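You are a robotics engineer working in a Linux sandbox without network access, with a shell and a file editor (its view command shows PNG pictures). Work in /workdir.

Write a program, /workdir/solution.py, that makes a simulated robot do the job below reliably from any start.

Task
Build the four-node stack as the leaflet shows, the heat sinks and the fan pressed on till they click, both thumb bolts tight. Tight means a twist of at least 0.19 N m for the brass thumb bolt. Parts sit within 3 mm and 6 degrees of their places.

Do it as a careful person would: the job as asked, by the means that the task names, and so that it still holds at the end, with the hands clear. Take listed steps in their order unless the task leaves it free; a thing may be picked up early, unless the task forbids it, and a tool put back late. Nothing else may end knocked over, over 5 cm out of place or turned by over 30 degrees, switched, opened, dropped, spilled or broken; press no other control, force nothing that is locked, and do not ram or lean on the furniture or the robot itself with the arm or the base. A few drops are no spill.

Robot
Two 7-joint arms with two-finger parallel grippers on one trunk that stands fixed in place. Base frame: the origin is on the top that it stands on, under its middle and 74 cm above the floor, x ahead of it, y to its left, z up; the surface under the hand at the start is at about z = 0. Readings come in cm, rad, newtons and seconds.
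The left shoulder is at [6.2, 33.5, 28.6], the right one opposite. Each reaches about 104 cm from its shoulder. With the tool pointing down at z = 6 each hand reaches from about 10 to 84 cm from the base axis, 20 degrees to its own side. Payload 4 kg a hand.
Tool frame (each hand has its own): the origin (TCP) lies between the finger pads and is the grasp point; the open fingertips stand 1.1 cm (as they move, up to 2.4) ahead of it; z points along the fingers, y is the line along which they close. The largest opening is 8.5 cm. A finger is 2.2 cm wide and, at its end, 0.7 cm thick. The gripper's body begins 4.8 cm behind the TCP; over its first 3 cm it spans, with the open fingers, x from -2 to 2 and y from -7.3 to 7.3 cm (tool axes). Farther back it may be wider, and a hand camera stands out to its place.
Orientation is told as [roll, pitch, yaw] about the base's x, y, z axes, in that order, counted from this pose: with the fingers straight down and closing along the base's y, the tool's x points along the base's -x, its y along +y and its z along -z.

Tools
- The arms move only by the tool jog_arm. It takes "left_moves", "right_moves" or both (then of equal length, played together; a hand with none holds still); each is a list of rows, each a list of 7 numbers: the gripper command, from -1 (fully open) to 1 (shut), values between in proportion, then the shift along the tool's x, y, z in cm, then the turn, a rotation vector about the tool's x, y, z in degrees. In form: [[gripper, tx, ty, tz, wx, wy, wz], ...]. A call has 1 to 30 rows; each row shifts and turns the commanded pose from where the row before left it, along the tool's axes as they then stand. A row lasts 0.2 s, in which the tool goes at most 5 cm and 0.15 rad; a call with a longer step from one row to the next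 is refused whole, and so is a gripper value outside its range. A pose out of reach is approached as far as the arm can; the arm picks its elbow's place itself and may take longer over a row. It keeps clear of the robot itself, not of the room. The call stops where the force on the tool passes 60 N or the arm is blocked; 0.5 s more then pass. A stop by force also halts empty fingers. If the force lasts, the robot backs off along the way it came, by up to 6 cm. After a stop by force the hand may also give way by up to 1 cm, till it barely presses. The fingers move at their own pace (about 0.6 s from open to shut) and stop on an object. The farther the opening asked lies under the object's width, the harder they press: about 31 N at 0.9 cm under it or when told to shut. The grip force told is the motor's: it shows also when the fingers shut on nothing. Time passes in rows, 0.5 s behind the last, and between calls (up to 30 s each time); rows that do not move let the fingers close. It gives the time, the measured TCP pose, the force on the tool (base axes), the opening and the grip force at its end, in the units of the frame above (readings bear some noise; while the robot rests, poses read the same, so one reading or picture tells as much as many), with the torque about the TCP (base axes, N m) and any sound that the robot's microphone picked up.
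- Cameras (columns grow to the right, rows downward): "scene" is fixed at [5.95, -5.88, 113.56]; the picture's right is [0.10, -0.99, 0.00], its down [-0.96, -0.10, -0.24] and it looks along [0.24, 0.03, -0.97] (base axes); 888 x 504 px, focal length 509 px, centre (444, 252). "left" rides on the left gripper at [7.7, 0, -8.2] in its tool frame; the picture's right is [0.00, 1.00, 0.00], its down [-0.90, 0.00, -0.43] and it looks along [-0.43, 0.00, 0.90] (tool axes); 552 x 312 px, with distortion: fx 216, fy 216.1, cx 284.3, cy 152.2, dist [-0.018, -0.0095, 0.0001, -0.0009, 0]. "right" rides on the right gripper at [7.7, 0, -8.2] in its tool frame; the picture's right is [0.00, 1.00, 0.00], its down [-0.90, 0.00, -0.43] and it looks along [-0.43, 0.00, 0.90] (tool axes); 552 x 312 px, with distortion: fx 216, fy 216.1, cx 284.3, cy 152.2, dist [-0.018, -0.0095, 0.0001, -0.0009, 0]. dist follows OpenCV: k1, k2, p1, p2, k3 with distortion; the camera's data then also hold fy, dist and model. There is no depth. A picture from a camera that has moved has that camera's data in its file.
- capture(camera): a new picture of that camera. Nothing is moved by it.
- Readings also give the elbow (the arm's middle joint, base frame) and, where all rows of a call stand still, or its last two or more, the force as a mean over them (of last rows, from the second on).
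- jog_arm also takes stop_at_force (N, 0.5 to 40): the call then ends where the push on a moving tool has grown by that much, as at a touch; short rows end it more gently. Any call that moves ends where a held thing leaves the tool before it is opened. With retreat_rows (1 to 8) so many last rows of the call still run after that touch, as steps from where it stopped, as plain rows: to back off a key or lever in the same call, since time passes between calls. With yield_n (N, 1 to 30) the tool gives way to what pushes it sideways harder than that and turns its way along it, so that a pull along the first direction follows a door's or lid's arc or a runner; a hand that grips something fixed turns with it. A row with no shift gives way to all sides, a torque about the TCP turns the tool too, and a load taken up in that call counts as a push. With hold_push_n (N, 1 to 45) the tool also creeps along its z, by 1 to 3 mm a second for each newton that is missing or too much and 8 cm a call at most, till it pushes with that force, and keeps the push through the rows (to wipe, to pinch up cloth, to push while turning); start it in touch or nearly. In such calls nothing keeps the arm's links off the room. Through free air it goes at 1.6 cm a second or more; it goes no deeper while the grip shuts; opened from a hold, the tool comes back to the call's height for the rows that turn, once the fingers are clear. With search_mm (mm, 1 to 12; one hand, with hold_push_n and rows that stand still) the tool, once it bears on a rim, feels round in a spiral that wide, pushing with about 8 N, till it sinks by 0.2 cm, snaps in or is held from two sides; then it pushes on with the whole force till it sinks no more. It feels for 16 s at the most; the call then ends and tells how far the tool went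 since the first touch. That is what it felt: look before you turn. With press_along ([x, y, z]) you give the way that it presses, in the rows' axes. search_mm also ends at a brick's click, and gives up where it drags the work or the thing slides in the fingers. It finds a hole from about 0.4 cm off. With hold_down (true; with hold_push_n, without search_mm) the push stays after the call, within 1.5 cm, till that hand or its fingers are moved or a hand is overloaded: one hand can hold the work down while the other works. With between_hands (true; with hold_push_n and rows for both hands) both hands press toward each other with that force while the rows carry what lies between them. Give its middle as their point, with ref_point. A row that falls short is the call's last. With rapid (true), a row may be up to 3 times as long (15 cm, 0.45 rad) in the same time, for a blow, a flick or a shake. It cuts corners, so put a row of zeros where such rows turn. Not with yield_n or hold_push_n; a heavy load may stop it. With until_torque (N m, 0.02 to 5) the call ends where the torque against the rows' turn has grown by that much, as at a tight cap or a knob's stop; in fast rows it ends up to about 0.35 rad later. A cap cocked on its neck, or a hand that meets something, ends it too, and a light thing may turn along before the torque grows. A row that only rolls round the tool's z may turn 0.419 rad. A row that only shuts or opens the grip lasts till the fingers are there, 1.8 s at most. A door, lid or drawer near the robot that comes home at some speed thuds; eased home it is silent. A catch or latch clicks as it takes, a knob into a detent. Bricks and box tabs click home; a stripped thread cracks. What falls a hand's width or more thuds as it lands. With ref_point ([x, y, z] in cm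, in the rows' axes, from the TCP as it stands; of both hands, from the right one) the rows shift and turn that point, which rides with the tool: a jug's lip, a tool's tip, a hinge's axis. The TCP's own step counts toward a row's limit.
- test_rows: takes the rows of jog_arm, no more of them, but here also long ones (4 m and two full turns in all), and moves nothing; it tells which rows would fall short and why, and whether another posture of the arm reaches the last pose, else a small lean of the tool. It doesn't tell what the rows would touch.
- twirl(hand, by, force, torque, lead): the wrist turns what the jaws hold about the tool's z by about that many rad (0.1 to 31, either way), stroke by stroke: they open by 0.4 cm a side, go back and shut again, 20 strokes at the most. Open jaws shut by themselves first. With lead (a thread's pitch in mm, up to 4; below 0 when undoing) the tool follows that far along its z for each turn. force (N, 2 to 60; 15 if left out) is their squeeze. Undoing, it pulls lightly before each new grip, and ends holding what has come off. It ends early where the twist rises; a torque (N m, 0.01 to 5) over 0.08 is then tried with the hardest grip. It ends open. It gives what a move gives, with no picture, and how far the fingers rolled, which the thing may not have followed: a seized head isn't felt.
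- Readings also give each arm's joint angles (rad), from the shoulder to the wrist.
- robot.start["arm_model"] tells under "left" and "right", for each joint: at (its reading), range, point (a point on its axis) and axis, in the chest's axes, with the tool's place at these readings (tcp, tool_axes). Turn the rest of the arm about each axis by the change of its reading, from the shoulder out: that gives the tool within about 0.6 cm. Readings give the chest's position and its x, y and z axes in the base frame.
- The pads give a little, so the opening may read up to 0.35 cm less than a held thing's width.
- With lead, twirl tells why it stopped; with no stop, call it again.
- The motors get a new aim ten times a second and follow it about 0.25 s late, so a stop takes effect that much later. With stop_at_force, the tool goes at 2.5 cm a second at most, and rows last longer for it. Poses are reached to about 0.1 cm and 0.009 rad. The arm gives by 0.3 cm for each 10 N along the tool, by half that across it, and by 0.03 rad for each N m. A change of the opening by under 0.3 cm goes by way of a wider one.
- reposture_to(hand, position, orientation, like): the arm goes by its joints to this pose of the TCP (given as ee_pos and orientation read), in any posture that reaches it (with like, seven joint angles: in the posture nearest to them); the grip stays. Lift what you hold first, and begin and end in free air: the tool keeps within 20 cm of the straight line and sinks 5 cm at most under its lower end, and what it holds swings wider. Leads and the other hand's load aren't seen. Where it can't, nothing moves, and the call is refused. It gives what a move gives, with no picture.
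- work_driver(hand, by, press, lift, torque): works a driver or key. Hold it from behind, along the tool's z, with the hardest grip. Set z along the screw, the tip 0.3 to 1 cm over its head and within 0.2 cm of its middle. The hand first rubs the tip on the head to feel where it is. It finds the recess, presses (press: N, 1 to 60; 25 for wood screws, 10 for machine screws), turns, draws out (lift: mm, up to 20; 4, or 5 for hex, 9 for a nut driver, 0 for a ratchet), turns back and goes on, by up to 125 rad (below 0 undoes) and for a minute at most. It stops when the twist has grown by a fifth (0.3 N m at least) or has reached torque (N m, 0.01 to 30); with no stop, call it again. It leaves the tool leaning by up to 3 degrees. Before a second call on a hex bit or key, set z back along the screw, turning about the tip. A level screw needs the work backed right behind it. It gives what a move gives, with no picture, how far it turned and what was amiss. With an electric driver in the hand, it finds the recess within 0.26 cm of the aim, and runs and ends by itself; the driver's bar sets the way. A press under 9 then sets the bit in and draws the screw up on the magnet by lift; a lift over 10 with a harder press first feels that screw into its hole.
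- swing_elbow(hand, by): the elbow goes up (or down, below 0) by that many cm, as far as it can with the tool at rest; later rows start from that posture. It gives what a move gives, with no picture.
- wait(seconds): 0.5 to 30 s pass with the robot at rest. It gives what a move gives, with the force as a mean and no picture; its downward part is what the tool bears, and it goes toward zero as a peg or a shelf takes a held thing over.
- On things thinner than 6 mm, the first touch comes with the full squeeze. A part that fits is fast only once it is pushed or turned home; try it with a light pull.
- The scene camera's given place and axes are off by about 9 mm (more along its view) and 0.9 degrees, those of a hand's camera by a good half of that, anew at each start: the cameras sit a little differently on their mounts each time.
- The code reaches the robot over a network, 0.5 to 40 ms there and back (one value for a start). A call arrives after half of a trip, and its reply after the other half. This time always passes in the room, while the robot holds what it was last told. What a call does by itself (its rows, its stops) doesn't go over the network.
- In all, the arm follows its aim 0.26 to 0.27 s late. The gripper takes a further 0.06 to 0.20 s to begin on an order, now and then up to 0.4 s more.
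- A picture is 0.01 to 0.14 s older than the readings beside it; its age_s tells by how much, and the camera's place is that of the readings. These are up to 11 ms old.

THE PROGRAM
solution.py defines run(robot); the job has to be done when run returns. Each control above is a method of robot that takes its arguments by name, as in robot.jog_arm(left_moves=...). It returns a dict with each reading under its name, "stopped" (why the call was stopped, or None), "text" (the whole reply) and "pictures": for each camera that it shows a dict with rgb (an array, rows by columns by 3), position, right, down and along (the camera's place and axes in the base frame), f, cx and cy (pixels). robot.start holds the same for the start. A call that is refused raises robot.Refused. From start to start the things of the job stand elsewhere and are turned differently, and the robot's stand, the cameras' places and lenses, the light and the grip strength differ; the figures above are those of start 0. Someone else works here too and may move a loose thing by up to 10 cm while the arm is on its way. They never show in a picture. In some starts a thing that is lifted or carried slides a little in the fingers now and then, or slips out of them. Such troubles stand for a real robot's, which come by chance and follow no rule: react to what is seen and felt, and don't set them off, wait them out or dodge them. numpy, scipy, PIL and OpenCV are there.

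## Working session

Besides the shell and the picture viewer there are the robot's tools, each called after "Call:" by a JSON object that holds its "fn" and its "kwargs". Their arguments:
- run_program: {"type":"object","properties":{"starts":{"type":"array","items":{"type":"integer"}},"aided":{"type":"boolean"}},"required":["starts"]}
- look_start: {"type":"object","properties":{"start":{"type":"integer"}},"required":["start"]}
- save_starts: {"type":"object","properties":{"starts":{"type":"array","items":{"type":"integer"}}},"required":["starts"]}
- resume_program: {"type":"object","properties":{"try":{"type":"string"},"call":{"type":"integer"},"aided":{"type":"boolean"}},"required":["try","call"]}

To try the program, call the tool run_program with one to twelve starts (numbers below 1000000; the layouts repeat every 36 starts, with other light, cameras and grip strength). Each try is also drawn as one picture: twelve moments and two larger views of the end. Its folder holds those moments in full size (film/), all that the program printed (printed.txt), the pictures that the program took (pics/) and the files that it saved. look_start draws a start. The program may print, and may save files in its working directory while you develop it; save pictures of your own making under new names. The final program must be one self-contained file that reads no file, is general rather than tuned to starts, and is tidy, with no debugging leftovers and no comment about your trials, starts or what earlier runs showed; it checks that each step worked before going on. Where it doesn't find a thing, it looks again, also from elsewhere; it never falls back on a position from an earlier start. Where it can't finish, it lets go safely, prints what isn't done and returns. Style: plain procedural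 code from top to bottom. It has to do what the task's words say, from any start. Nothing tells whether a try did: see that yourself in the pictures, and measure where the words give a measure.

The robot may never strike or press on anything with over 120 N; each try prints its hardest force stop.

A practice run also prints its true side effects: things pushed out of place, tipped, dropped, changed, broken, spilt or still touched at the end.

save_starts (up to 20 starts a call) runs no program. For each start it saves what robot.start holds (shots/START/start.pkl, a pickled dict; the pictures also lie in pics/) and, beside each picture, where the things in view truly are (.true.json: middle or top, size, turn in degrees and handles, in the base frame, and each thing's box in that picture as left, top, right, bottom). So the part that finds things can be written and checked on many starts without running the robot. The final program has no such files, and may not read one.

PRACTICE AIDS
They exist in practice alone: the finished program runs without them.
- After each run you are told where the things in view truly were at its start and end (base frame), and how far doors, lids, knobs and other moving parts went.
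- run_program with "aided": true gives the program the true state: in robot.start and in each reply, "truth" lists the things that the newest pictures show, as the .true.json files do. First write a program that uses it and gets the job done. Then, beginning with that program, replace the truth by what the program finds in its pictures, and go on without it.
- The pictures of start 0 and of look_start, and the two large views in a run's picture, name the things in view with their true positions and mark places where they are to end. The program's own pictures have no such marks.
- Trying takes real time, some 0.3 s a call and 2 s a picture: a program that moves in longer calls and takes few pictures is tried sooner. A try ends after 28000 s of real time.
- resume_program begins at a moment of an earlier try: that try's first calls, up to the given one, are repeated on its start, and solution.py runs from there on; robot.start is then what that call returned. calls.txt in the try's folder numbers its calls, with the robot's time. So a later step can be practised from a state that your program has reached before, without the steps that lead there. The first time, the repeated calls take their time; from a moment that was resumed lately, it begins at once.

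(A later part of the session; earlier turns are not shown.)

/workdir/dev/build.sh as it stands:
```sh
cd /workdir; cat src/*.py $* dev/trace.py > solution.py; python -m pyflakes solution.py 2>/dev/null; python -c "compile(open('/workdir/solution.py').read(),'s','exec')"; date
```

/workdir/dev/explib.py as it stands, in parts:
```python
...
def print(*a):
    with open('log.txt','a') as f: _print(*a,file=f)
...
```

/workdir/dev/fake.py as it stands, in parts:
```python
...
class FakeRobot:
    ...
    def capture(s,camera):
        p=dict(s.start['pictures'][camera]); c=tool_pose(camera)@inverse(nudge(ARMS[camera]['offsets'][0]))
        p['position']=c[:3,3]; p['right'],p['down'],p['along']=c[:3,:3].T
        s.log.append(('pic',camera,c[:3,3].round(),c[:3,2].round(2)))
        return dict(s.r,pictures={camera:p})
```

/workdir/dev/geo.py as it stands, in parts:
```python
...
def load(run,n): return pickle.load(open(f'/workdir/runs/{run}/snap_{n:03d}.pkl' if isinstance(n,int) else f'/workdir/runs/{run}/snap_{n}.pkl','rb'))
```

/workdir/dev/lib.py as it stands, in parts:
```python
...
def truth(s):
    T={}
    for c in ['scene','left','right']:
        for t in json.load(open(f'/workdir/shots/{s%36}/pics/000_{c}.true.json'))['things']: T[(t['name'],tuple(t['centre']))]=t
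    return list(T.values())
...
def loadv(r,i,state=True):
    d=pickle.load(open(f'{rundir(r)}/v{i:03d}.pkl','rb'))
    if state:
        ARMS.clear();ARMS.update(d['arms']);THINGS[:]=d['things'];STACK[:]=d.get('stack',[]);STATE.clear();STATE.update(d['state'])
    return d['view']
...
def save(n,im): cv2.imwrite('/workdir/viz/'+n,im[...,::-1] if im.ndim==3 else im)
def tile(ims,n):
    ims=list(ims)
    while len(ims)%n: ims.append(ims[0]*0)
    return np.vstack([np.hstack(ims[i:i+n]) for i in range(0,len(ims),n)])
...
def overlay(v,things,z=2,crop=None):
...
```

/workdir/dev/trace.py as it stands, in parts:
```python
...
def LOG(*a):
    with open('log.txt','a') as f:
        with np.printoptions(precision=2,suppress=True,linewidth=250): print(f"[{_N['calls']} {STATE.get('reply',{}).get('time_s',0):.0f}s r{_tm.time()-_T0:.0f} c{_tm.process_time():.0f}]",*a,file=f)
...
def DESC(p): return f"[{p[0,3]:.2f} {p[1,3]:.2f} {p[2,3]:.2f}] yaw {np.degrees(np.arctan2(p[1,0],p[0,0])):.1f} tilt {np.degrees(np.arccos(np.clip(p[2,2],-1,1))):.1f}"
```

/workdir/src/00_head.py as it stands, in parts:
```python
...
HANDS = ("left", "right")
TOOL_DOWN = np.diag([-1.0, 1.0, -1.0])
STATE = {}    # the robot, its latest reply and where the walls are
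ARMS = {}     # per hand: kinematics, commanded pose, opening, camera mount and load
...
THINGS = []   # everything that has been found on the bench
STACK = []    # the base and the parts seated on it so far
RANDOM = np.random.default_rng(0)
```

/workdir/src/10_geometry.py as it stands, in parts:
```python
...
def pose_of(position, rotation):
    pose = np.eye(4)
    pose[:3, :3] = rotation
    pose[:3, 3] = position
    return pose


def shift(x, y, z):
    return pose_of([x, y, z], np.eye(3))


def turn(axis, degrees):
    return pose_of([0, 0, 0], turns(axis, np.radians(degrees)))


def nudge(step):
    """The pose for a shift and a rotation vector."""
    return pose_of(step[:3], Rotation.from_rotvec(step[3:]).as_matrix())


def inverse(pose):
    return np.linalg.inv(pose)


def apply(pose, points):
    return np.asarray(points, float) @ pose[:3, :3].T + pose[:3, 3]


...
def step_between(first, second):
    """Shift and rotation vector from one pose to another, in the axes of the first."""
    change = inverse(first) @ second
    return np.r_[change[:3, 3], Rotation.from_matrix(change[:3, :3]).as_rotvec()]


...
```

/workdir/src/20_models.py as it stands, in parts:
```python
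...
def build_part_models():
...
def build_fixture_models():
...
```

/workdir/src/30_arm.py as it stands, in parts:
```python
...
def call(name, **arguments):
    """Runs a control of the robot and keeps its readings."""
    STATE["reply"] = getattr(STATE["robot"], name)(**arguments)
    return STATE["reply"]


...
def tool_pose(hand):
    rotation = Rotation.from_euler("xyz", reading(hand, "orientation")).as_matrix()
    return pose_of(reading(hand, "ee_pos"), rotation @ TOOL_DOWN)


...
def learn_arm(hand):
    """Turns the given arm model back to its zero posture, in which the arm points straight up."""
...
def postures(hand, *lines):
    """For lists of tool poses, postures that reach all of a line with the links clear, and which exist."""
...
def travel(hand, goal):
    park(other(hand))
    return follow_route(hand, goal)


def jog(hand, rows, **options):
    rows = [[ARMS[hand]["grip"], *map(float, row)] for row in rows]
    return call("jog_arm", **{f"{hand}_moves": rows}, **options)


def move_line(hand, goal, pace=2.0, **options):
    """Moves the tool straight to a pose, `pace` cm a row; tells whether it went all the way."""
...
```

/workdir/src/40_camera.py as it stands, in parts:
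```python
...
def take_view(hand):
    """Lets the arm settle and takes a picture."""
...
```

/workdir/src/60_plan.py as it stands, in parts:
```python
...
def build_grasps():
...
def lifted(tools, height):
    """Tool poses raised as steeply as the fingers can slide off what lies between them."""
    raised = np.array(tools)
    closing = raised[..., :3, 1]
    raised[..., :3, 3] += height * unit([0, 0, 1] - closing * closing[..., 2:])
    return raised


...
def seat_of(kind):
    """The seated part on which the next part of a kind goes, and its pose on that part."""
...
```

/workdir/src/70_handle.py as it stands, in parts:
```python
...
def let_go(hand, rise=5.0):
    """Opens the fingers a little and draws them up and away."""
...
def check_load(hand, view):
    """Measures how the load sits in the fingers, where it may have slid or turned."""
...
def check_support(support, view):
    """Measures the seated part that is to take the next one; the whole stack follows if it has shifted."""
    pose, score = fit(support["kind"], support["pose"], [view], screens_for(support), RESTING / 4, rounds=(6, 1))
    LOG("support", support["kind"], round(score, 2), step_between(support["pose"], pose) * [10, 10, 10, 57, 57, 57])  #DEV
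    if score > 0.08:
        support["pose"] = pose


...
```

```bash
cd /workdir && grep -v "   \. \|  view\|found\|spare" runs/011_start11/log.txt | head -70 | cut -c1-220
```

```text
[55 79s r47 c3] calibrated left 679 539 [ 0.2  -0.25 -0.04] [ 0.62 -0.04 -0.3 ]
[55 79s r48 c4] calibrated right 423 274 [-0.05 -0.45  0.52] [0.04 0.25 0.12]
[55 79s r62 c17] mount change [ 0.01  0.07 -0.05  0.04 -0.01  0.  ] [ 0.02  0.04 -0.13 -0.09  0.04 -0.04]
[55 79s r62 c17] mount change [ 0.   -0.01  0.01 -0.01  0.    0.01] [-0.    0.01 -0.    0.02  0.   -0.  ]
[55 79s r73 c28] PLAN blue deck left True 0.5 [44.01 31.21 -0.00] yaw -87.1 tilt 0.0 grasp [0.00 3.90 2.87] yaw 0.0 tilt 180.0 1.8 0.8
[59 115s r85 c28] last look blue deck 0.38 [-0.5  -0.16  0.   -0.    0.   -0.07]
[66 130s r94 c28] in hand 0.35 [ 0.21  0.09 -0.11 -0.43 -0.35  0.25] 0.37 [ 0.39 -0.01 -0.72 -0.11 -0.43  0.31]
[66 130s r94 c28] support base 0.33 [ 0.03 -0.07  0.   -0.    0.   -0.09]
[71 135s r98 c28] aimed [-0.37 -0.27 -0.18 -0.48 -0.16  0.06]
[72 138s r99 c28] down 0.02
[76 141s r102 c28] after blue deck True 0.38 [-0.04 -0.67  0.24 -0.03 -0.05  0.02]
[76 141s r102 c28] PLAN board left True 0.8 [37.33 -12.10 1.13] yaw 97.3 tilt 15.9 grasp [2.43 0.05 2.56] yaw 180.0 tilt 170.0 5.2 0.8
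[81 149s r105 c28] last look board 0.25 [ 0.16  0.2   0.05  0.01  0.   -0.05]
[88 163s r114 c29] in hand 0.23 [-0.07  0.13 -0.01 -0.08 -0.1   0.22] 0.24 [-0.06  0.14 -0.04 -0.3  -0.14  0.21]
[88 163s r114 c29] support blue deck 0.33 [ 0.46 -0.06  0.    0.    0.    0.03]
[89 165s r115 c29] aimed [-0.25 -0.14 -0.55  0.   -0.24  0.02]
[90 168s r117 c29] down -0.04
[94 171s r120 c29] after board True 0.22 [-0.56 -0.49 -0.29 -0.11  0.24  0.22]
[94 171s r120 c29] PLAN drive left True 0.9 [48.00 -13.33 0.50] yaw 1.6 tilt 0.0 grasp [0.00 0.00 3.53] yaw 180.0 tilt 180.0 1.1 0.8
[98 177s r123 c29] last look drive 0.32 [ 0.26  0.67  0.   -0.    0.    0.32]
[104 188s r130 c29] in hand 0.35 [-0.05  0.13 -0.    0.01  0.08  0.16] 0.38 [0.02 0.14 0.5  0.07 1.41 0.17]
[104 188s r130 c29] support blue deck 0.35 [-0.61 -0.46  0.   -0.   -0.   -0.15]
[109 193s r135 c29] aimed [ 0.28 -0.06 -0.5  -0.18  0.09 -0.16]
[110 195s r138 c29] down 0.36
[114 198s r143 c29] aimed [-0.04  0.17 -0.4  -0.18  0.32  0.06]
[115 200s r146 c29] down 0.35
[120 204s r152 c29] aimed [-0.26 -0.56  0.2   0.1  -0.36 -0.05]
[121 205s r155 c29] down 0.38
[126 209s r159 c29] aimed [ 0.03  0.68  0.11  0.1   0.09 -0.05]
[127 211s r160 c29] down 0.33
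[131 214s r165 c29] aimed [ 0.12 -0.14  0.3   0.1   0.21 -0.05]
[132 215s r167 c29] down 1.25
[134 217s r168 c29] aimed [ 0.24  0.14  0.4  -0.13  0.09 -0.16]
[135 218s r170 c29] down 1.23
[140 222s r175 c29] aimed [-0.21  0.67  0.5  -0.24  0.32 -0.05]
[141 223s r178 c29] down 0.34
[146 227s r182 c29] aimed [-0.46 -0.87  0.    0.27 -0.13  0.18]
[147 229s r185 c29] down 0.37
[149 231s r188 c29] aimed [-0.01  0.16 -0.4  -0.18  0.04  0.01]
[150 233s r190 c29] down 0.38
[155 237s r194 c29] aimed [ 1.   -0.05  0.4   0.16  0.32  0.06]
[156 238s r195 c29] down 1.16
[160 242s r198 c29] after drive False 0.28 [-1.09 -0.06 11.61  0.05 -0.44  0.09]
[169 255s r206 c30] PLAN drive right True 0.9 [48.27 -21.33 0.50] yaw 2.3 tilt 0.0 grasp [0.00 0.00 3.53] yaw 0.0 tilt 180.0 1.1 0.8
[175 268s r211 c30] last look drive 0.32 [-0.45  0.08 -0.    0.   -0.    0.62]
[182 280s r219 c31] in hand 0.36 [ 0.12  0.01  0.01  0.01  0.02 -0.14] 0.44 [-0.29  0.05  1.52  0.03  1.1  -0.21]
[182 280s r219 c31] support blue deck 0.38 [-0.21  0.75 -0.    0.    0.    0.38]
[187 286s r225 c31] aimed [-0.48  2.49  2.87 -0.59  0.1   0.25]
[188 287s r227 c31] down 0.94
[189 288s r228 c31] aimed [-1.45  5.89  9.91 -1.05 -0.01  0.36]
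[190 291s r230 c31] down 0.94
[191 291s r231 c31] aimed [-0.83  6.29 -0.31 -1.05 -0.01  0.36]
[192 293s r232 c31] down 0.96
[193 293s r233 c31] aimed [-1.03  6.21 -0.41 -1.05 -0.01  0.36]
[194 295s r234 c31] down 0.97
[195 296s r235 c31] aimed [-1.17  7.16 -0.43 -1.1  -0.01  0.36]
[196 297s r237 c31] down 0.97
[197 297s r237 c31] aimed [-0.71  6.73 -0.62 -1.05 -0.01  0.3 ]
[198 299s r239 c31] down 0.94
[199 299s r240 c31] aimed [-1.24  5.91  0.5  -1.05 -0.01  0.3 ]
[200 301s r241 c31] down 0.96
[201 301s r242 c31] aimed [-0.63  6.59 -0.42 -1.05 -0.01  0.3 ]
[202 303s r244 c31] down 0.96
[203 304s r245 c31] aimed [-0.18  6.59 -0.33 -1.05 -0.01  0.3 ]
[204 305s r246 c31] down 0.96
[205 306s r247 c31] aimed [-0.18  6.7  -0.24 -1.11 -0.02 -0.15]
[206 307s r248 c31] down 0.97
[210 311s r252 c31] after drive False 0.14 [-2.04  6.89  9.69  1.11 -0.02  0.21]
[219 326s r260 c32] PLAN drive right True 0.9 [47.99 -21.20 0.50] yaw 2.4 tilt 0.0 grasp [0.00 0.00 3.53] yaw 0.0 tilt 180.0 1.1 0.8
[223 335s r264 c32] last look drive 0.12 [ 0.2   0.21  0.    0.    0.   -0.36]
```

```bash
cd /workdir && sed -n '/PLAN drive left True 0.9/,/down 0.35/p' runs/011_start11/log.txt | head -40 | cut -c1-260; cat > /tmp/a.py <<'E'
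exec(open('/workdir/dev/lib.py').read())
for s in range(36):
    print(s,[ (t['centre'][2],t['tilt']) for t in truth(s) if 'drive' in t['name'] and 'rack' not in t['name']],[ (t['centre'][2],t['tilt']) for t in truth(s) if 'sink' in t['name']])
E
python /tmp/a.py
```

```text
[94 171s r120 c29] PLAN drive left True 0.9 [48.00 -13.33 0.50] yaw 1.6 tilt 0.0 grasp [0.00 0.00 3.53] yaw 180.0 tilt 180.0 1.1 0.8
[95 171s r121 c29]   . jog_a l [25.36 -3.71  9.71] [ -0.2  -9.8 -24.1] F [-0.2  0.6  0.3] o 1.9  
[96 173s r122 c29]   . repos l [ 47.97 -13.32   9.04] [-0.2 -0.1  1.7] F [-0.1 -0.3 -0.9] o 1.9  dq=0.01 
[98 177s r123 c29]   view 24 left
[98 177s r123 c29] last look drive 0.32 [ 0.26  0.67  0.   -0.    0.    0.32]
[99 177s r124 c29]   . jog_a l [ 47.92 -13.22   3.98] [-0.1 -0.1  1.7] F [0.3 0.2 0.5] o 1.9  {'stop_at_force': 6}
[100 179s r125 c29]   . jog_a l [ 47.97 -13.25   4.06] [-0.1 -0.1  2.2] F [-0.8  0.4 -0.6] o 1.13  
[101 181s r126 c29]   . jog_a l [ 47.97 -13.34   9.03] [-0.2 -0.1  2.1] F [ 0.1 -0.4 -0.9] o 1.13  {'stop_at_force': 15}
[102 184s r128 c29]   . repos l [25.43  2.27 10.25] [ -0.1  -0.2 -24.2] F [0.1 0.3 0.1] o 1.07  dq=0.03 
[104 188s r130 c29]   view 25 left
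[104 188s r130 c29] in hand 0.35 [-0.05  0.13 -0.    0.01  0.08  0.16] 0.38 [0.02 0.14 0.5  0.07 1.41 0.17]
[104 188s r130 c29] support blue deck 0.35 [-0.61 -0.46  0.   -0.   -0.   -0.15]
[105 188s r131 c29]   . jog_a l [25.23  2.34  6.36] [ -0.1  -0.1 -24.2] F [ 0.3  0.4 -0.1] o 1.07  {'stop_at_force': 8}
[106 190s r132 c29]   . jog_a l [25.24  2.33  6.4 ] [ -0.1  -0.1 -24.2] F [0.1 0.8 0.6] o 1.07  
[107 191s r132 c29]   . jog_a l [25.32  2.21  6.45] [  0.   -0.2 -24.6] F [-0.3  1.3  2.1] o 1.07  
[108 192s r134 c29]   . jog_a l [25.26  2.25  6.35] [  0.5  -0.4 -24.5] F [ 0.7  0.8 -0.4] o 1.07  
[109 192s r135 c29]   . jog_a l [25.3   2.28  6.33] [ -0.2  -0.3 -24.5] F [ 0.3  0.2 -0.1] o 1.07  
[109 193s r135 c29] aimed [ 0.28 -0.06 -0.5  -0.18  0.09 -0.16]
[110 193s r138 c29]   . jog_a l [25.35  2.29  5.54] [ -0.2  -0.4 -24.5] F [0.3 0.3 0.6] o 1.07  {'stop_at_force': 4} TOUCH
[110 195s r138 c29] down 0.36
[111 195s r139 c29]   . jog_a l [25.27  2.42  6.44] [ -0.2  -0.4 -24.5] F [ 0.  -0.5  0. ] o 1.07  {'stop_at_force': 8}
[112 196s r140 c29]   . jog_a l [25.17  2.29  6.41] [  0.2   0.1 -24.4] F [0.2 0.  1.3] o 1.07  
[113 196s r141 c29]   . jog_a l [25.23  2.28  6.35] [  0.2   0.  -24.3] F [1.3 0.7 0.6] o 1.07  
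[114 197s r143 c29]   . jog_a l [25.21  2.32  6.34] [ -0.2  -0.5 -24.3] F [ 0.7  0.2 -0.3] o 1.07  
[114 198s r143 c29] aimed [-0.04  0.17 -0.4  -0.18  0.32  0.06]
[115 198s r146 c29]   . jog_a l [25.24  2.38  5.53] [ -0.2  -0.5 -24.3] F [-0.2 -0.9 -0.7] o 1.07  {'stop_at_force': 4} TOUCH
[115 200s r146 c29] down 0.35
0 [(1.1, 0), (1.1, 0), (1.6, 0), (1.1, 0)] [(0.7, 0), (0.7, 0)]
1 [(1.1, 0), (1.6, 0), (1.1, 0), (1.1, 0)] [(0.7, 0), (0.7, 0)]
2 [(1.1, 0), (1.1, 0), (1.1, 0), (1.6, 0)] [(0.7, 0), (0.7, 0)]
3 [(1.1, 0), (1.1, 0), (1.1, 0), (1.6, 0)] [(0.7, 0), (0.7, 0)]
4 [(1.6, 0), (1.1, 0), (1.1, 0), (1.1, 0)] [(0.7, 0), (0.7, 0)]
5 [(1.6, 0), (1.6, 0), (1.6, 0), (1.6, 0)] [(0.7, 0), (0.7, 0)]
6 [(1.1, 0), (1.1, 0), (1.6, 0), (1.6, 0)] [(0.7, 0), (0.7, 0)]
7 [(1.6, 0), (1.1, 0), (1.6, 0), (1.1, 0)] [(0.7, 0), (0.7, 0)]
8 [(1.6, 0), (1.6, 0), (1.1, 0), (1.6, 0)] [(0.7, 0), (0.7, 0)]
9 [(1.6, 0), (1.1, 0), (1.6, 0), (1.6, 0)] [(0.7, 0), (0.7, 0)]
10 [(1.6, 0), (1.6, 0), (1.6, 0), (1.1, 0)] [(0.7, 0), (0.7, 0)]
11 [(1.1, 0), (1.6, 0), (1.1, 0), (1.6, 0)] [(0.7, 0), (0.7, 0)]
12 [(1.1, 0), (1.6, 0), (0.6, 90), (1.1, 0)] [(0.7, 0), (0.7, 0)]
13 [(1.1, 0), (1.1, 0), (1.6, 0), (1.6, 0)] [(0.7, 0), (0.7, 0)]
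14 [(1.6, 0), (1.6, 0), (1.6, 0), (1.1, 0)] [(0.7, 0), (0.7, 0)]
15 [(1.1, 0), (1.6, 0), (1.1, 0), (1.1, 0)] [(0.7, 0), (0.7, 0)]
16 [(1.1, 0), (1.6, 0), (1.1, 0), (1.6, 0)] [(0.7, 0), (0.7, 0)]
17 [(1.1, 0), (1.1, 0), (1.6, 0), (1.1, 0)] [(0.7, 0), (0.7, 0)]
18 [(1.6, 0), (1.1, 0), (1.6, 0), (1.6, 0)] [(0.7, 0), (0.7, 0)]
19 [(1.6, 0), (1.6, 0), (1.1, 0), (1.6, 0)] [(0.7, 0), (0.7, 0)]
20 [(1.6, 0), (1.6, 0), (1.6, 0), (1.1, 0)] [(0.7, 0), (0.7, 0)]
21 [(1.6, 0), (1.1, 0), (1.6, 0), (1.1, 0)] [(0.7, 0), (0.7, 0), (0.7, 0), (0.7, 0)]
22 [(1.6, 0), (1.6, 0), (1.1, 0), (1.1, 0)] [(0.7, 0), (0.7, 0)]
23 [(1.1, 0), (1.1, 0), (1.1, 0), (1.1, 0)] [(0.7, 0), (0.7, 0)]
24 [(1.6, 0), (1.1, 0), (1.1, 0), (1.1, 0)] [(0.7, 0), (0.7, 0)]
25 [(1.6, 0), (1.1, 0), (1.1, 0), (1.6, 0)] [(0.7, 0), (0.7, 0)]
26 [(1.6, 0), (1.1, 0), (1.1, 0), (1.6, 0)] [(0.7, 0), (0.7, 0)]
27 [(1.6, 0), (1.6, 0), (1.6, 0), (1.1, 0)] [(0.7, 0), (0.7, 0)]
28 [(1.6, 0), (1.1, 0), (1.1, 0), (1.1, 0)] [(0.7, 0), (0.7, 0)]
29 [(1.1, 0), (1.1, 0), (1.6, 0), (1.1, 0)] [(0.7, 0), (0.7, 0)]
30 [(1.1, 0), (1.6, 0), (1.1, 0), (1.1, 0)] [(0.7, 0), (0.7, 0)]
31 [(1.6, 0), (1.6, 0), (1.1, 0), (1.1, 0)] [(0.7, 0), (0.7, 0)]
32 [(1.1, 0), (1.6, 0), (1.6, 0), (1.1, 0)] [(0.7, 0), (0.7, 0)]
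33 [(1.1, 0), (1.1, 0), (1.1, 0), (1.6, 0)] [(0.7, 0), (0.7, 0)]
34 [(1.6, 0), (1.6, 0), (1.1, 0), (1.6, 0)] [(0.7, 0), (0.7, 0)]
35 [(1.6, 0), (1.6, 0), (1.1, 0), (1.1, 0)] [(0.7, 0), (0.7, 0)]
```

```bash
cd /workdir && grep -v "   \. \|  view\|found\|spare" runs/011_start0/log.txt | head -60 | cut -c1-220
```

```text
[54 75s r44 c3] calibrated left 638 451 [-0.14  0.11 -0.19] [ 0.97 -0.56  0.63]
[54 75s r44 c4] calibrated right 480 335 [-0.03 -0.37  0.3 ] [ 0.07  0.38 -0.13]
[54 75s r58 c17] mount change [ 0.   -0.02 -0.06 -0.08  0.04 -0.04] [-0.02 -0.01 -0.04 -0.1   0.05 -0.07]
[54 75s r58 c17] mount change [ 0.01 -0.03  0.02 -0.04 -0.01 -0.01] [-0.01 -0.02  0.   -0.01  0.01 -0.01]
[54 75s r69 c28] PLAN blue deck left True 0.5 [41.56 30.10 -0.00] yaw -88.2 tilt 0.0 grasp [0.00 3.90 2.87] yaw 0.0 tilt 180.0 1.8 0.8
[58 110s r81 c28] last look blue deck 0.44 [ 0.36 -0.22  0.   -0.   -0.    0.04]
[65 126s r91 c28] in hand 0.39 [ 0.46  0.15  0.01 -0.08 -0.48  0.05] 0.39 [ 0.48  0.15  0.37 -0.31 -0.56  0.11]
[65 126s r91 c28] support base 0.39 [ 0.28 -0.73  0.   -0.    0.   -0.1 ]
[70 131s r94 c28] aimed [-0.71 -0.12 -0.01  0.36  0.08 -0.19]
[71 133s r95 c28] down 0.43
[76 137s r98 c28] aimed [-0.22 -0.03 -0.21 -0.32  0.08  0.38]
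[77 139s r99 c28] down 0.03
[81 143s r102 c28] after blue deck True 0.38 [-0.09  0.53  0.22  0.09  0.08  0.22]
[81 143s r102 c28] PLAN board left True 0.7 [31.51 -19.23 1.54] yaw -37.5 tilt 0.3 grasp [2.43 0.05 2.56] yaw 0.0 tilt 170.0 5.2 0.8
[85 148s r104 c28] last look board 0.22 [ 0.27 -0.78  0.    0.    0.   -0.05]
[91 159s r111 c28] in hand 0.19 [-0.13  0.12 -0.03  0.04 -0.22  0.44] 0.2 [ 0.42  0.08 -0.53  0.12 -1.34  0.65]
[91 159s r111 c28] support blue deck 0.31 [-0.15  0.48  0.    0.   -0.    0.23]
[93 162s r113 c28] aimed [-0.07 -0.12 -0.61  0.23 -0.36  0.26]
[94 165s r116 c28] down -0.04
[98 169s r118 c28] after board True 0.22 [ 0.08 -0.36 -0.44 -0.11 -0.13  0.26]
[98 169s r119 c29] PLAN drive left True 0.8 [40.67 -19.57 -0.00] yaw 90.1 tilt 0.0 grasp [0.00 0.00 3.53] yaw 180.0 tilt 180.0 1.1 0.8
[102 178s r123 c29] last look drive 0.23 [-0.09  0.88 -0.    0.   -0.   -0.01]
[109 192s r132 c29] in hand 0.19 [-0.36 -0.01 -0.   -0.    0.17  0.  ] 0.22 [-0.63 -0.    0.35 -0.03  0.91  0.02]
[109 192s r132 c29] support blue deck 0.32 [ 0.25  0.1  -0.   -0.   -0.   -0.09]
[110 194s r133 c29] aimed [ 0.07  0.14 -0.54 -0.14  0.    0.08]
[111 196s r135 c29] down 0.01
[115 200s r138 c29] after drive True 0.27 [ 0.26  0.35  0.06 -0.14 -0.    0.09]
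[115 200s r138 c29] PLAN heat sink right True 2.2 [59.86 -28.62 -0.00] yaw 45.7 tilt 0.0 grasp [0.00 0.00 2.82] yaw -90.0 tilt 180.0 2.8 0.8
[121 211s r143 c29] last look heat sink 0.46 [-0.52 -0.57 -0.   -0.   -0.    0.22]
[128 226s r153 c29] in hand 0.15 [ 0.53 -0.02  0.04  0.    0.11 -0.01] 0.42 [ 3.35 -0.07 -2.82  0.05  2.93 -0.05]
[128 226s r153 c29] support board 0.31 [ 0.34  0.54 -0.    0.    0.    0.06]
[133 232s r157 c29] aimed [ 1.53 -0.39  0.19  0.22  0.15 -0.34]
[134 233s r158 c29] down 0.41
[139 237s r161 c29] aimed [-0.68  0.61  0.   -0.24  0.26 -0.34]
[140 238s r162 c29] down 0.45
[145 242s r166 c29] aimed [ 0.77  0.29  0.23 -0.05  0.21  0.  ]
[146 243s r167 c29] down 0.41
[151 247s r170 c29] aimed [ 0.07 -0.21 -0.03 -0.16 -0.3   0.  ]
[152 248s r171 c29] down 0.46
[157 252s r174 c29] aimed [-0.35 -0.56 -0.01 -0.05  0.15 -0.05]
[158 254s r176 c29] down 0.47
[163 257s r179 c29] aimed [-0.07  0.92 -0.42  0.46  0.04  0.  ]
[164 258s r180 c29] down 0.53
[169 262s r183 c29] aimed [-0.06 -0.32 -0.63  0.35 -0.42  0.  ]
[170 263s r184 c29] down 0.44
[174 266s r188 c30] aimed [ 0.05  0.09 -0.83  0.46  0.09  0.01]
[175 268s r189 c30] down 0.44
[177 269s r191 c30] aimed [-0.22 -0.11  0.48 -0.05  0.21  0.  ]
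[178 270s r192 c30] down 0.44
[182 273s r195 c30] aimed [-0.02 -0.13  0.77  0.46  0.04  0.  ]
[183 275s r197 c30] down 0.42
[187 278s r199 c30] after heat sink False 0.19 [-1.69  0.04  4.17 -0.02  0.41  0.2 ]
[196 292s r207 c30] PLAN heat sink right True 2.9 [68.50 -28.98 0.00] yaw 94.1 tilt 0.0 grasp [0.00 0.22 2.97] yaw 90.0 tilt 170.0 2.8 0.8
[197 294s r209 c31] PLAN heat sink right True 2.9 [68.50 -28.98 0.00] yaw 94.1 tilt 0.0 grasp [0.00 0.22 2.97] yaw 90.0 tilt 170.0 2.8 0.8
[202 307s r215 c31] last look heat sink 0.44 [-0.21  0.02 -0.    0.   -0.   -0.71]
[210 327s r227 c32] in hand 0.46 [ 0.53 -0.01  0.04 -0.01  0.16  0.05] 0.53 [ 0.09 -0.01  0.34 -0.03  3.91  0.04]
[210 327s r227 c32] support board 0.16 [-1.12 -0.2  -0.   -0.   -0.    0.06]
[215 333s r234 c32] aimed [ 0.1  -0.1   1.58 -0.13 -0.04 -0.18]
[216 334s r236 c32] down 0.69
[220 337s r238 c32] aimed [ 0.04  0.17  0.68 -0.16  0.13 -0.06]
```

```bash
cd /workdir && cat > /tmp/a.py <<'E'
exec(open('/workdir/dev/lib.py').read())
build_part_models();build_fixture_models()
ims=[]
for r,i in (('11_11',24),('11_11',25),('11_11',26),('11_0',25)):
    v=loadv(r,i);l=ARMS[v['hand']]['load']
    if l: l['pose']=v['tool']@l['in hand']
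    T=[t for t in THINGS if t['kind']=='drive']
    ims.append(overlay(v,T,3,(apply(v['tool'],[0,0,4]),300)))
save('a.png',tile(ims,2))
E
python /tmp/a.py
```

```text
(no output)
```

View /workdir/viz/a.png

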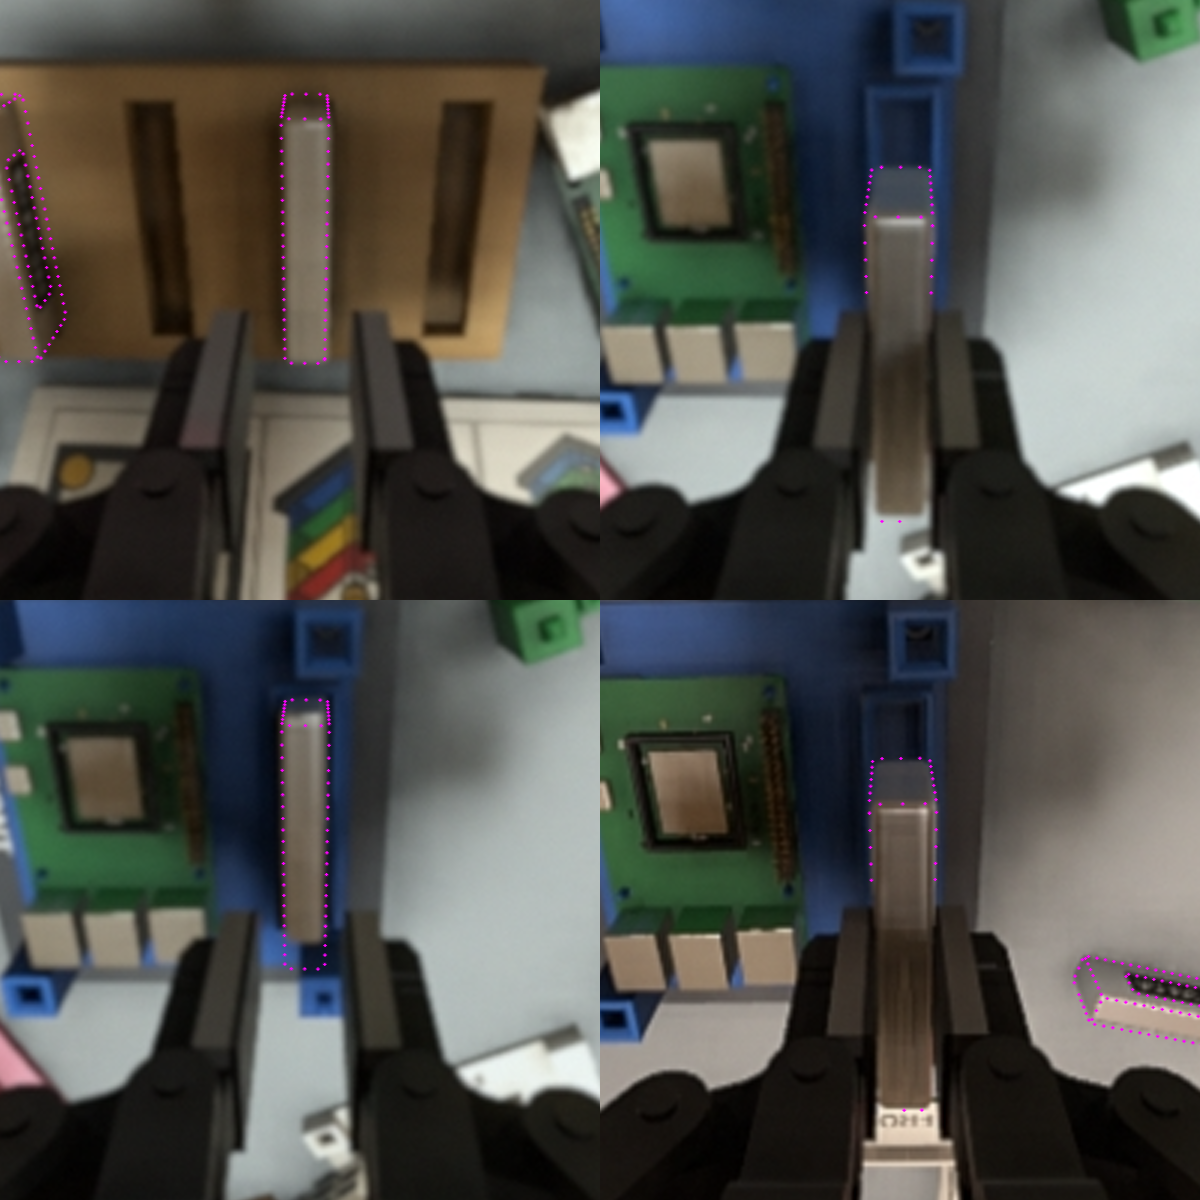

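```bash
cd /workdir && cat > dev/e6.py <<'E'

def run(robot):
    STATE.update(robot=robot, reply=robot.start)
    for hand in HANDS: learn_arm(hand)
    build_part_models(); build_fixture_models()
    STATE['side wall'],STATE['back wall']=-45,70
    tip=shift(0,0,3)
    out=[]
    def err(hand,goal):
        a=tool_pose(hand)@tip; b=goal@tip
        return np.r_[(a-b)[:3,3]*10, np.degrees(goal[:3,:3]@step_between(goal,tool_pose(hand))[3:])]
    for hand in HANDS:
        for n in range(7):
            goal=shift(*RANDOM.uniform([20,-10,14],[34,10,20]))@turn(2,RANDOM.uniform(-60,60))@pose_of([0,0,0],TOOL_DOWN)
            j,f=postures(hand,lifted(goal,5))
            if not f[0] or not travel(hand,j[0,0]): continue
            R={}
            move_line(hand,goal,1.0); R['plain']=err(hand,goal)
            call('wait',seconds=2); R['plain+2s']=err(hand,goal)
            move_line(hand,lifted(goal,-1),0.2); R['plain down']=err(hand,lifted(goal,-1))
            for name,N,per in (('dith12',12,4),('dith24',24,4),('dith16_2',16,2.3)):
                move_line(hand,shift(*RANDOM.normal(0,1,2),3)@goal@turn(2,RANDOM.normal(0,4))); move_line(hand,goal,1.0)
                k=np.arange(N+1); a=(1-k/N)*(k>0); ph=2*np.pi*k/per
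                P=np.c_[.3*np.cos(ph),.3*np.sin(ph),0*ph,1.0*np.cos(ph),1.0*np.sin(ph),1.0*np.cos(ph+.8)]*a[:,None]
                T=[nudge(np.r_[p[:3],np.radians(p[3:])]) for p in P]
                rows=[step_between(x,y)*[1,1,1,57.2958,57.2958,57.2958] for x,y in zip(T,T[1:])]
                jog(hand,rows); R[name]=err(hand,goal)
                move_line(hand,lifted(goal,-1),0.2); R[name+' down']=err(hand,lifted(goal,-1))
            aim=goal
            for i in range(3):
                move_line(hand,aim@nudge(np.r_[.5,.5,-1,0.03,0,0.04])); move_line(hand,aim,0.4); R[f'uni{i}']=err(hand,goal)
                if i<2: aim=aim@nudge(step_between(tool_pose(hand),goal))
            move_line(hand,lifted(aim,-1),0.2); R['uni down']=err(hand,lifted(goal,-1))
            move_line(hand,shift(*RANDOM.normal(0,1,2),5)@goal@turn(2,RANDOM.normal(0,4))); move_line(hand,lifted(goal,4))
            off=np.eye(4)
            for i,h in enumerate((2,1,0,-1)):
                g=lifted(goal,h); move_line(hand,off@g,0.5); e=err(hand,g); R[f'step{i}']=e
                off=shift(*(-e[:3]/10))@off
            out.append(R)
    for k in out[0]:
        E=np.array([r[k] for r in out]); LOG(k.ljust(14),'rms',np.sqrt((E**2).mean(0)),'max lateral',np.hypot(E[:,0],E[:,1]).max().round(2))
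E
sh dev/build.sh dev/e6.py; head -5 runs/011_start0/calls.txt; sed -n 126,130p runs/011_start0/calls.txt | cut -c1-150
```

```text
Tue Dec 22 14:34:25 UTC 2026
1 3.8 s reposture_to
2 10.1 s reposture_to
3 11.7 s reposture_to
4 13.6 s reposture_to
5 14.6 s wait
126 225.3 s reposture_to
127 226.3 s wait
128 226.3 s capture
129 228.8 s jog_arm
130 229.6 s jog_arm
```

Call:
{"fn": "run_program", "kwargs": {"starts": [0]}}

```text
start 0: the program ran to its end; ended at 697 s after 409 calls; force stops 0; side effects: none; picture: runs/012_start0/film.png
truly, at the start (base frame, cm): stack base middle [25.5, -1.1, 1.0], turned -4.0 degrees; blue deck middle [41.5, 30.1, 1.7], turned -88.0 degrees; node board middle [16.6, -17.8, 0.8], turned -35.0 degrees; silver drive middle [34.0, 11.9, 1.1], turned 71.0 degrees; green deck middle [16.3, 16.5, 1.7], turned -101.0 degrees; node board middle [22.5, -35.2, 2.2], turned 114.0 degrees; silver drive middle [40.6, -19.6, 1.1], turned -90.0 degrees; yellow deck middle [26.5, 31.4, 1.7], turned -90.0 degrees; node board middle [34.2, -39.3, 0.8], turned -12.0 degrees; silver drive middle [47.7, -18.6, 1.6], turned 3.0 degrees; red deck middle [45.6, 14.6, 1.7], turned 179.0 degrees; node board middle [31.5, -19.3, 2.4], turned -37.0 degrees; silver drive middle [46.0, -35.3, 1.1], turned -102.0 degrees; white roof middle [43.9, 1.0, 0.6], turned -94.0 degrees; black heat sink middle [59.8, -28.7, 0.7], turned 47.0 degrees; black heat sink middle [68.5, -29.0, 0.7], turned -88.0 degrees
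truly, at the end (base frame, cm): stack base middle [25.5, -1.1, 1.0], turned -4.0 degrees; blue deck middle [41.5, 30.1, 1.7], turned -88.0 degrees; node board middle [16.6, -17.8, 0.8], turned -35.0 degrees; silver drive middle [34.0, 11.9, 1.1], turned 71.0 degrees; green deck middle [16.3, 16.5, 1.7], turned -101.0 degrees; node board middle [22.5, -35.2, 2.2], turned 114.0 degrees; silver drive middle [40.6, -19.6, 1.1], turned -90.0 degrees; yellow deck middle [26.5, 31.4, 1.7], turned -90.0 degrees; node board middle [34.2, -39.3, 0.8], turned -12.0 degrees; silver drive middle [47.7, -18.6, 1.6], turned 3.0 degrees; red deck middle [45.6, 14.6, 1.7], turned 179.0 degrees; node board middle [31.5, -19.3, 2.4], turned -37.0 degrees; silver drive middle [46.0, -35.3, 1.1], turned -102.0 degrees; white roof middle [43.9, 1.0, 0.6], turned -94.0 degrees; black heat sink middle [11.0, -26.9, 0.7], turned -96.0 degrees; black heat sink middle [59.8, -28.7, 0.7], turned 47.0 degrees
```

```bash
cd /workdir && grep -v "   \. " runs/012_start0/log.txt | cut -c1-200
```

```text
[409 697s r282 c2] plain          rms [0.54 0.66 0.49 0.13 0.12 0.16] max lateral 1.53
[409 697s r282 c2] plain+2s       rms [0.44 0.68 0.32 0.14 0.12 0.15] max lateral 1.4
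[409 697s r282 c2] plain down     rms [0.41 0.46 0.51 0.13 0.1  0.14] max lateral 1.16
[409 697s r282 c2] dith12         rms [0.39 0.49 0.31 0.14 0.15 0.13] max lateral 1.33
[409 697s r282 c2] dith12 down    rms [0.46 0.32 0.51 0.15 0.13 0.12] max lateral 1.0
[409 697s r282 c2] dith24         rms [0.5  0.52 1.07 0.16 0.17 0.14] max lateral 1.23
[409 697s r282 c2] dith24 down    rms [0.53 0.46 1.04 0.17 0.17 0.14] max lateral 1.12
[409 697s r282 c2] dith16_2       rms [0.67 0.55 1.04 0.1  0.09 0.12] max lateral 1.5
[409 697s r282 c2] dith16_2 down  rms [0.43 0.49 1.09 0.11 0.09 0.12] max lateral 1.01
[409 697s r282 c2] uni0           rms [0.67 0.53 1.02 0.12 0.14 0.16] max lateral 1.35
[409 697s r282 c2] uni1           rms [0.68 0.51 0.67 0.21 0.22 0.14] max lateral 1.34
[409 697s r282 c2] uni2           rms [0.74 0.47 0.67 0.18 0.19 0.21] max lateral 1.47
[409 697s r282 c2] uni down       rms [1.01 0.41 0.69 0.19 0.19 0.21] max lateral 1.96
[409 697s r282 c2] step0          rms [0.56 0.55 1.05 0.13 0.14 0.19] max lateral 1.32
[409 697s r282 c2] step1          rms [0.56 0.52 0.58 0.14 0.12 0.17] max lateral 1.41
[409 697s r282 c2] step2          rms [0.62 0.56 0.58 0.14 0.12 0.18] max lateral 1.28
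[409 697s r282 c2] step3          rms [0.54 0.4  0.61 0.13 0.13 0.18] max lateral 1.0
[409 697s r282 c2] END
```

```bash
cd /workdir && grep "   \. " runs/012_start0/log.txt | sed -n 6,36p | cut -c1-100
```

```text
[7 16s r8 c1]   . jog_a l [26.68  9.8  16.55] [ 0.1  0.  -4. ] F [-0.1  0.8 -0.1] o 8.52  
[8 17s r9 c1]   . jog_a l [26.77  9.81 16.64] [ 0.  -0.2 -4. ] F [ 0.4 -0.2 -0.3] o 8.52  
[9 20s r9 c1]   . jog_a l [26.76  9.91 15.64] [ 0.1 -0.1 -4. ] F [0.4 0.3 0.2] o 8.52  
[10 22s r10 c1]   . jog_a l [26.35 10.89 19.62] [-0.3 -0.1  0.6] F [-0.2  0.1 -0.3] o 8.52  
[11 23s r10 c1]   . jog_a l [26.64  9.89 16.6 ] [ 0.2  0.1 -4. ] F [ 0.1  0.6 -0.9] o 8.52  
[12 24s r12 c1]   . jog_a l [26.82  9.91 16.54] [ 0.2  0.  -3.8] F [-0.3  0.4  0.3] o 8.52  
[13 30s r13 c1]   . jog_a l [26.8   9.94 15.6 ] [ 0.2  0.  -3.8] F [ 0.4  0.  -0.6] o 8.52  
[14 31s r14 c1]   . jog_a l [26.97 10.93 19.67] [ 0.  -0.1 -4.4] F [0.6 0.4 0.4] o 8.52  
[15 32s r14 c1]   . jog_a l [26.7   9.88 16.6 ] [ 0.2  0.  -3.9] F [-0.2 -0.9  0.3] o 8.52  
[16 34s r15 c1]   . jog_a l [26.88  9.93 16.61] [ 0.  -0.1 -4.1] F [0.1 0.1 0.2] o 8.52  
[17 37s r16 c1]   . jog_a l [26.85  9.95 15.57] [ 0.1 -0.1 -4.1] F [ 0.1  0.  -0.2] o 8.52  
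[18 39s r16 c1]   . jog_a l [26.31 10.5  17.52] [-1.7 -0.3 -6.4] F [-0.4 -0.5  0.3] o 8.52  
[19 40s r17 c1]   . jog_a l [26.76  9.86 16.58] [-0.1  0.1 -4.1] F [-0.1 -0.5  0.2] o 8.52  
[20 41s r17 c1]   . jog_a l [26.41 10.52 17.62] [-1.6 -0.2 -6.2] F [ 0.1  0.4 -0.3] o 8.52  
[21 42s r18 c1]   . jog_a l [26.88 10.   16.66] [-0.1  0.1 -3.9] F [-0.5  0.5 -0.9] o 8.52  
[22 43s r18 c1]   . jog_a l [26.36 10.51 17.72] [-1.6 -0.2 -6. ] F [0.6 0.5 0.7] o 8.52  
[23 44s r19 c1]   . jog_a l [26.86  9.98 16.71] [ 0.  -0.1 -4.1] F [-1.   0.1  0.2] o 8.52  
[24 45s r20 c1]   . jog_a l [26.89  9.96 15.71] [ 0.1 -0.1 -4. ] F [-0.2  1.   0. ] o 8.52  
[25 47s r20 c1]   . jog_a l [26.97  9.55 21.71] [-0.1 -0.2 -1.6] F [-0.9  0.3 -0.2] o 8.52  
[26 48s r21 c1]   . jog_a l [26.87  9.92 20.58] [ 0.  -0.1 -3.8] F [0.1 0.1 0.4] o 8.52  
[27 49s r21 c1]   . jog_a l [26.89  9.89 18.51] [ 0.  -0.2 -3.7] F [-0.2  0.8  0.6] o 8.52  
[28 50s r21 c1]   . jog_a l [26.75  9.94 17.63] [ 0.  -0.1 -3.8] F [0.2 0.3 0.3] o 8.52  
[29 51s r22 c1]   . jog_a l [26.93  9.89 16.72] [ 0.  -0.2 -3.7] F [-0.1  0.1 -0.8] o 8.52  
[30 52s r22 c1]   . jog_a l [26.78 10.01 15.72] [ 0.  -0.2 -3.7] F [-0.5  0.2  0.1] o 8.52  
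[31 54s r24 c1]   . repos l [28.64 -5.06 24.6 ] [ 0.  -0.2 47. ] F [ 0.1 -1.3 -0.4] o 8.52  dq=0.04 
[32 57s r25 c1]   . jog_a l [28.61 -5.17 19.65] [ 0.  -0.2 47. ] F [-0.1  0.2  0.9] o 8.52  
[34 62s r27 c1]   . jog_a l [28.6  -5.05 18.6 ] [ 0.  -0.2 47. ] F [ 0.2  1.3 -0.1] o 8.52  
[35 63s r27 c1]   . jog_a l [28.56 -3.96 22.72] [-0.2 -0.1 43.8] F [ 0.5  0.3 -0.7] o 8.52  
[36 64s r28 c1]   . jog_a l [28.68 -5.15 19.68] [ 0.  -0.2 46.9] F [ 0.8  0.8 -0.5] o 8.52  
[37 66s r29 c1]   . jog_a l [28.64 -5.11 19.59] [ 0.2 -0.1 47.1] F [-0.9  0.1 -0.8] o 8.52  
[38 68s r29 c1]   . jog_a l [28.65 -5.11 18.69] [ 0.2 -0.1 47.1] F [-0.3  0.4 -0.1] o 8.52  
```

```bash
cd /workdir && cat > dev/resume.py <<'E'

def restore(robot, tr, calls):
    import glob, pickle
    build_part_models(); build_fixture_models(); build_grasps()
    for f in sorted(glob.glob(f'/workdir/runs/{tr}/v*.pkl')):
        d=pickle.load(open(f,'rb'))
        if d['calls']==calls: break
    else: raise Exception('no such view')
    ARMS.update(d['arms']);THINGS[:]=d['things'];STACK[:]=d['stack'];STATE.update(d['state']);STATE.update(robot=robot)
    for a in ARMS.values():
        if a['load']: a['load']['pose']=d['view']['tool']@a['load']['in hand']
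    return d['view']
E
cat > dev/e7.py <<'E'

def run(robot):
    view=restore(robot,'011_start0',128); hand='right'; thing=ARMS[hand]['load']; kind='heat sink'
    check_load(hand, view)
    support, offset = seat_of(kind)
    check_support(support, view)
    goal = support["pose"] @ offset
    LOG('goal',DESC(goal))
    tool = goal @ inverse(thing["in hand"])
    move_line(hand, lifted(tool,.8),1.0,stop_at_force=6)
    take_view(hand)
    move_line(hand, lifted(tool,-.3),0.2,stop_at_force=4)
    LOG("down", step_between(tool, tool_pose(hand)) * [10, 10, 10, 57, 57, 57])
    take_view(hand)
    r=robot.capture(camera=hand); LOG([t for t in r.get('truth',[]) if 'sink' in t['name'] or 'board' in t['name']])
    r=jog(hand, np.zeros((10, 6)), hold_push_n=20, search_mm=3)
    LOG(r['text'])
    LOG("pressed", step_between(tool, tool_pose(hand)) * [10, 10, 10, 57, 57, 57])
    ARMS[hand]['aim']=tool_pose(hand)
    take_view(hand)
    let_go(hand)
    take_view(hand)
    r=robot.capture(camera=hand); LOG([t for t in r.get('truth',[]) if 'sink' in t['name'] or 'board' in t['name']])
E
sh dev/build.sh dev/resume.py dev/e7.py
```

```text
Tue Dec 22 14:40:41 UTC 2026
```

Call:
{"fn": "resume_program", "kwargs": {"try": "011_start0", "call": 128, "aided": true}}

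```text
start 0: the program ran to its end; ended at 246 s after 15 calls; force stops 0; side effects: none; picture: runs/013_start0/film.png
truly, at the start (base frame, cm): stack base middle [25.5, -1.1, 1.0], turned -4.0 degrees; blue deck middle [41.5, 30.1, 1.7], turned -88.0 degrees; node board middle [16.6, -17.8, 0.8], turned -35.0 degrees; silver drive middle [34.0, 11.9, 1.1], turned 71.0 degrees; green deck middle [16.3, 16.5, 1.7], turned -101.0 degrees; node board middle [22.5, -35.2, 2.2], turned 114.0 degrees; silver drive middle [40.6, -19.6, 1.1], turned -90.0 degrees; yellow deck middle [26.5, 31.4, 1.7], turned -90.0 degrees; node board middle [34.2, -39.3, 0.8], turned -12.0 degrees; silver drive middle [47.7, -18.6, 1.6], turned 3.0 degrees; red deck middle [45.6, 14.6, 1.7], turned 179.0 degrees; node board middle [31.5, -19.3, 2.4], turned -37.0 degrees; silver drive middle [46.0, -35.3, 1.1], turned -102.0 degrees; white roof middle [43.9, 1.0, 0.6], turned -94.0 degrees; black heat sink middle [59.8, -28.7, 0.7], turned 47.0 degrees; black heat sink middle [68.5, -29.0, 0.7], turned -88.0 degrees
truly, at the end (base frame, cm): stack base middle [25.5, -1.1, 1.0], turned -4.0 degrees; blue deck middle [25.5, -1.0, 3.1], turned -4.0 degrees; node board middle [16.6, -17.8, 0.8], turned -35.0 degrees; silver drive middle [34.0, 11.9, 1.1], turned 71.0 degrees; green deck middle [16.3, 16.5, 1.7], turned -101.0 degrees; silver drive middle [25.7, 2.9, 2.8], turned 176.0 degrees; yellow deck middle [26.5, 31.4, 1.7], turned -90.0 degrees; node board middle [34.2, -39.3, 0.8], turned -12.0 degrees; silver drive middle [47.7, -18.6, 1.6], turned 3.0 degrees; red deck middle [45.6, 14.6, 1.7], turned 179.0 degrees; node board middle [25.3, -2.8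, 3.0], turned -4.0 degrees; silver drive middle [46.0, -35.3, 1.1], turned -102.0 degrees; white roof middle [43.9, 1.0, 0.6], turned -94.0 degrees; black heat sink middle [11.0, -26.9, 0.7], turned -96.0 degrees; black heat sink middle [24.1, -2.1, 3.3], turned -5.0 degrees; black heat sink middle [68.5, -29.0, 0.7], turned -88.0 degrees
```

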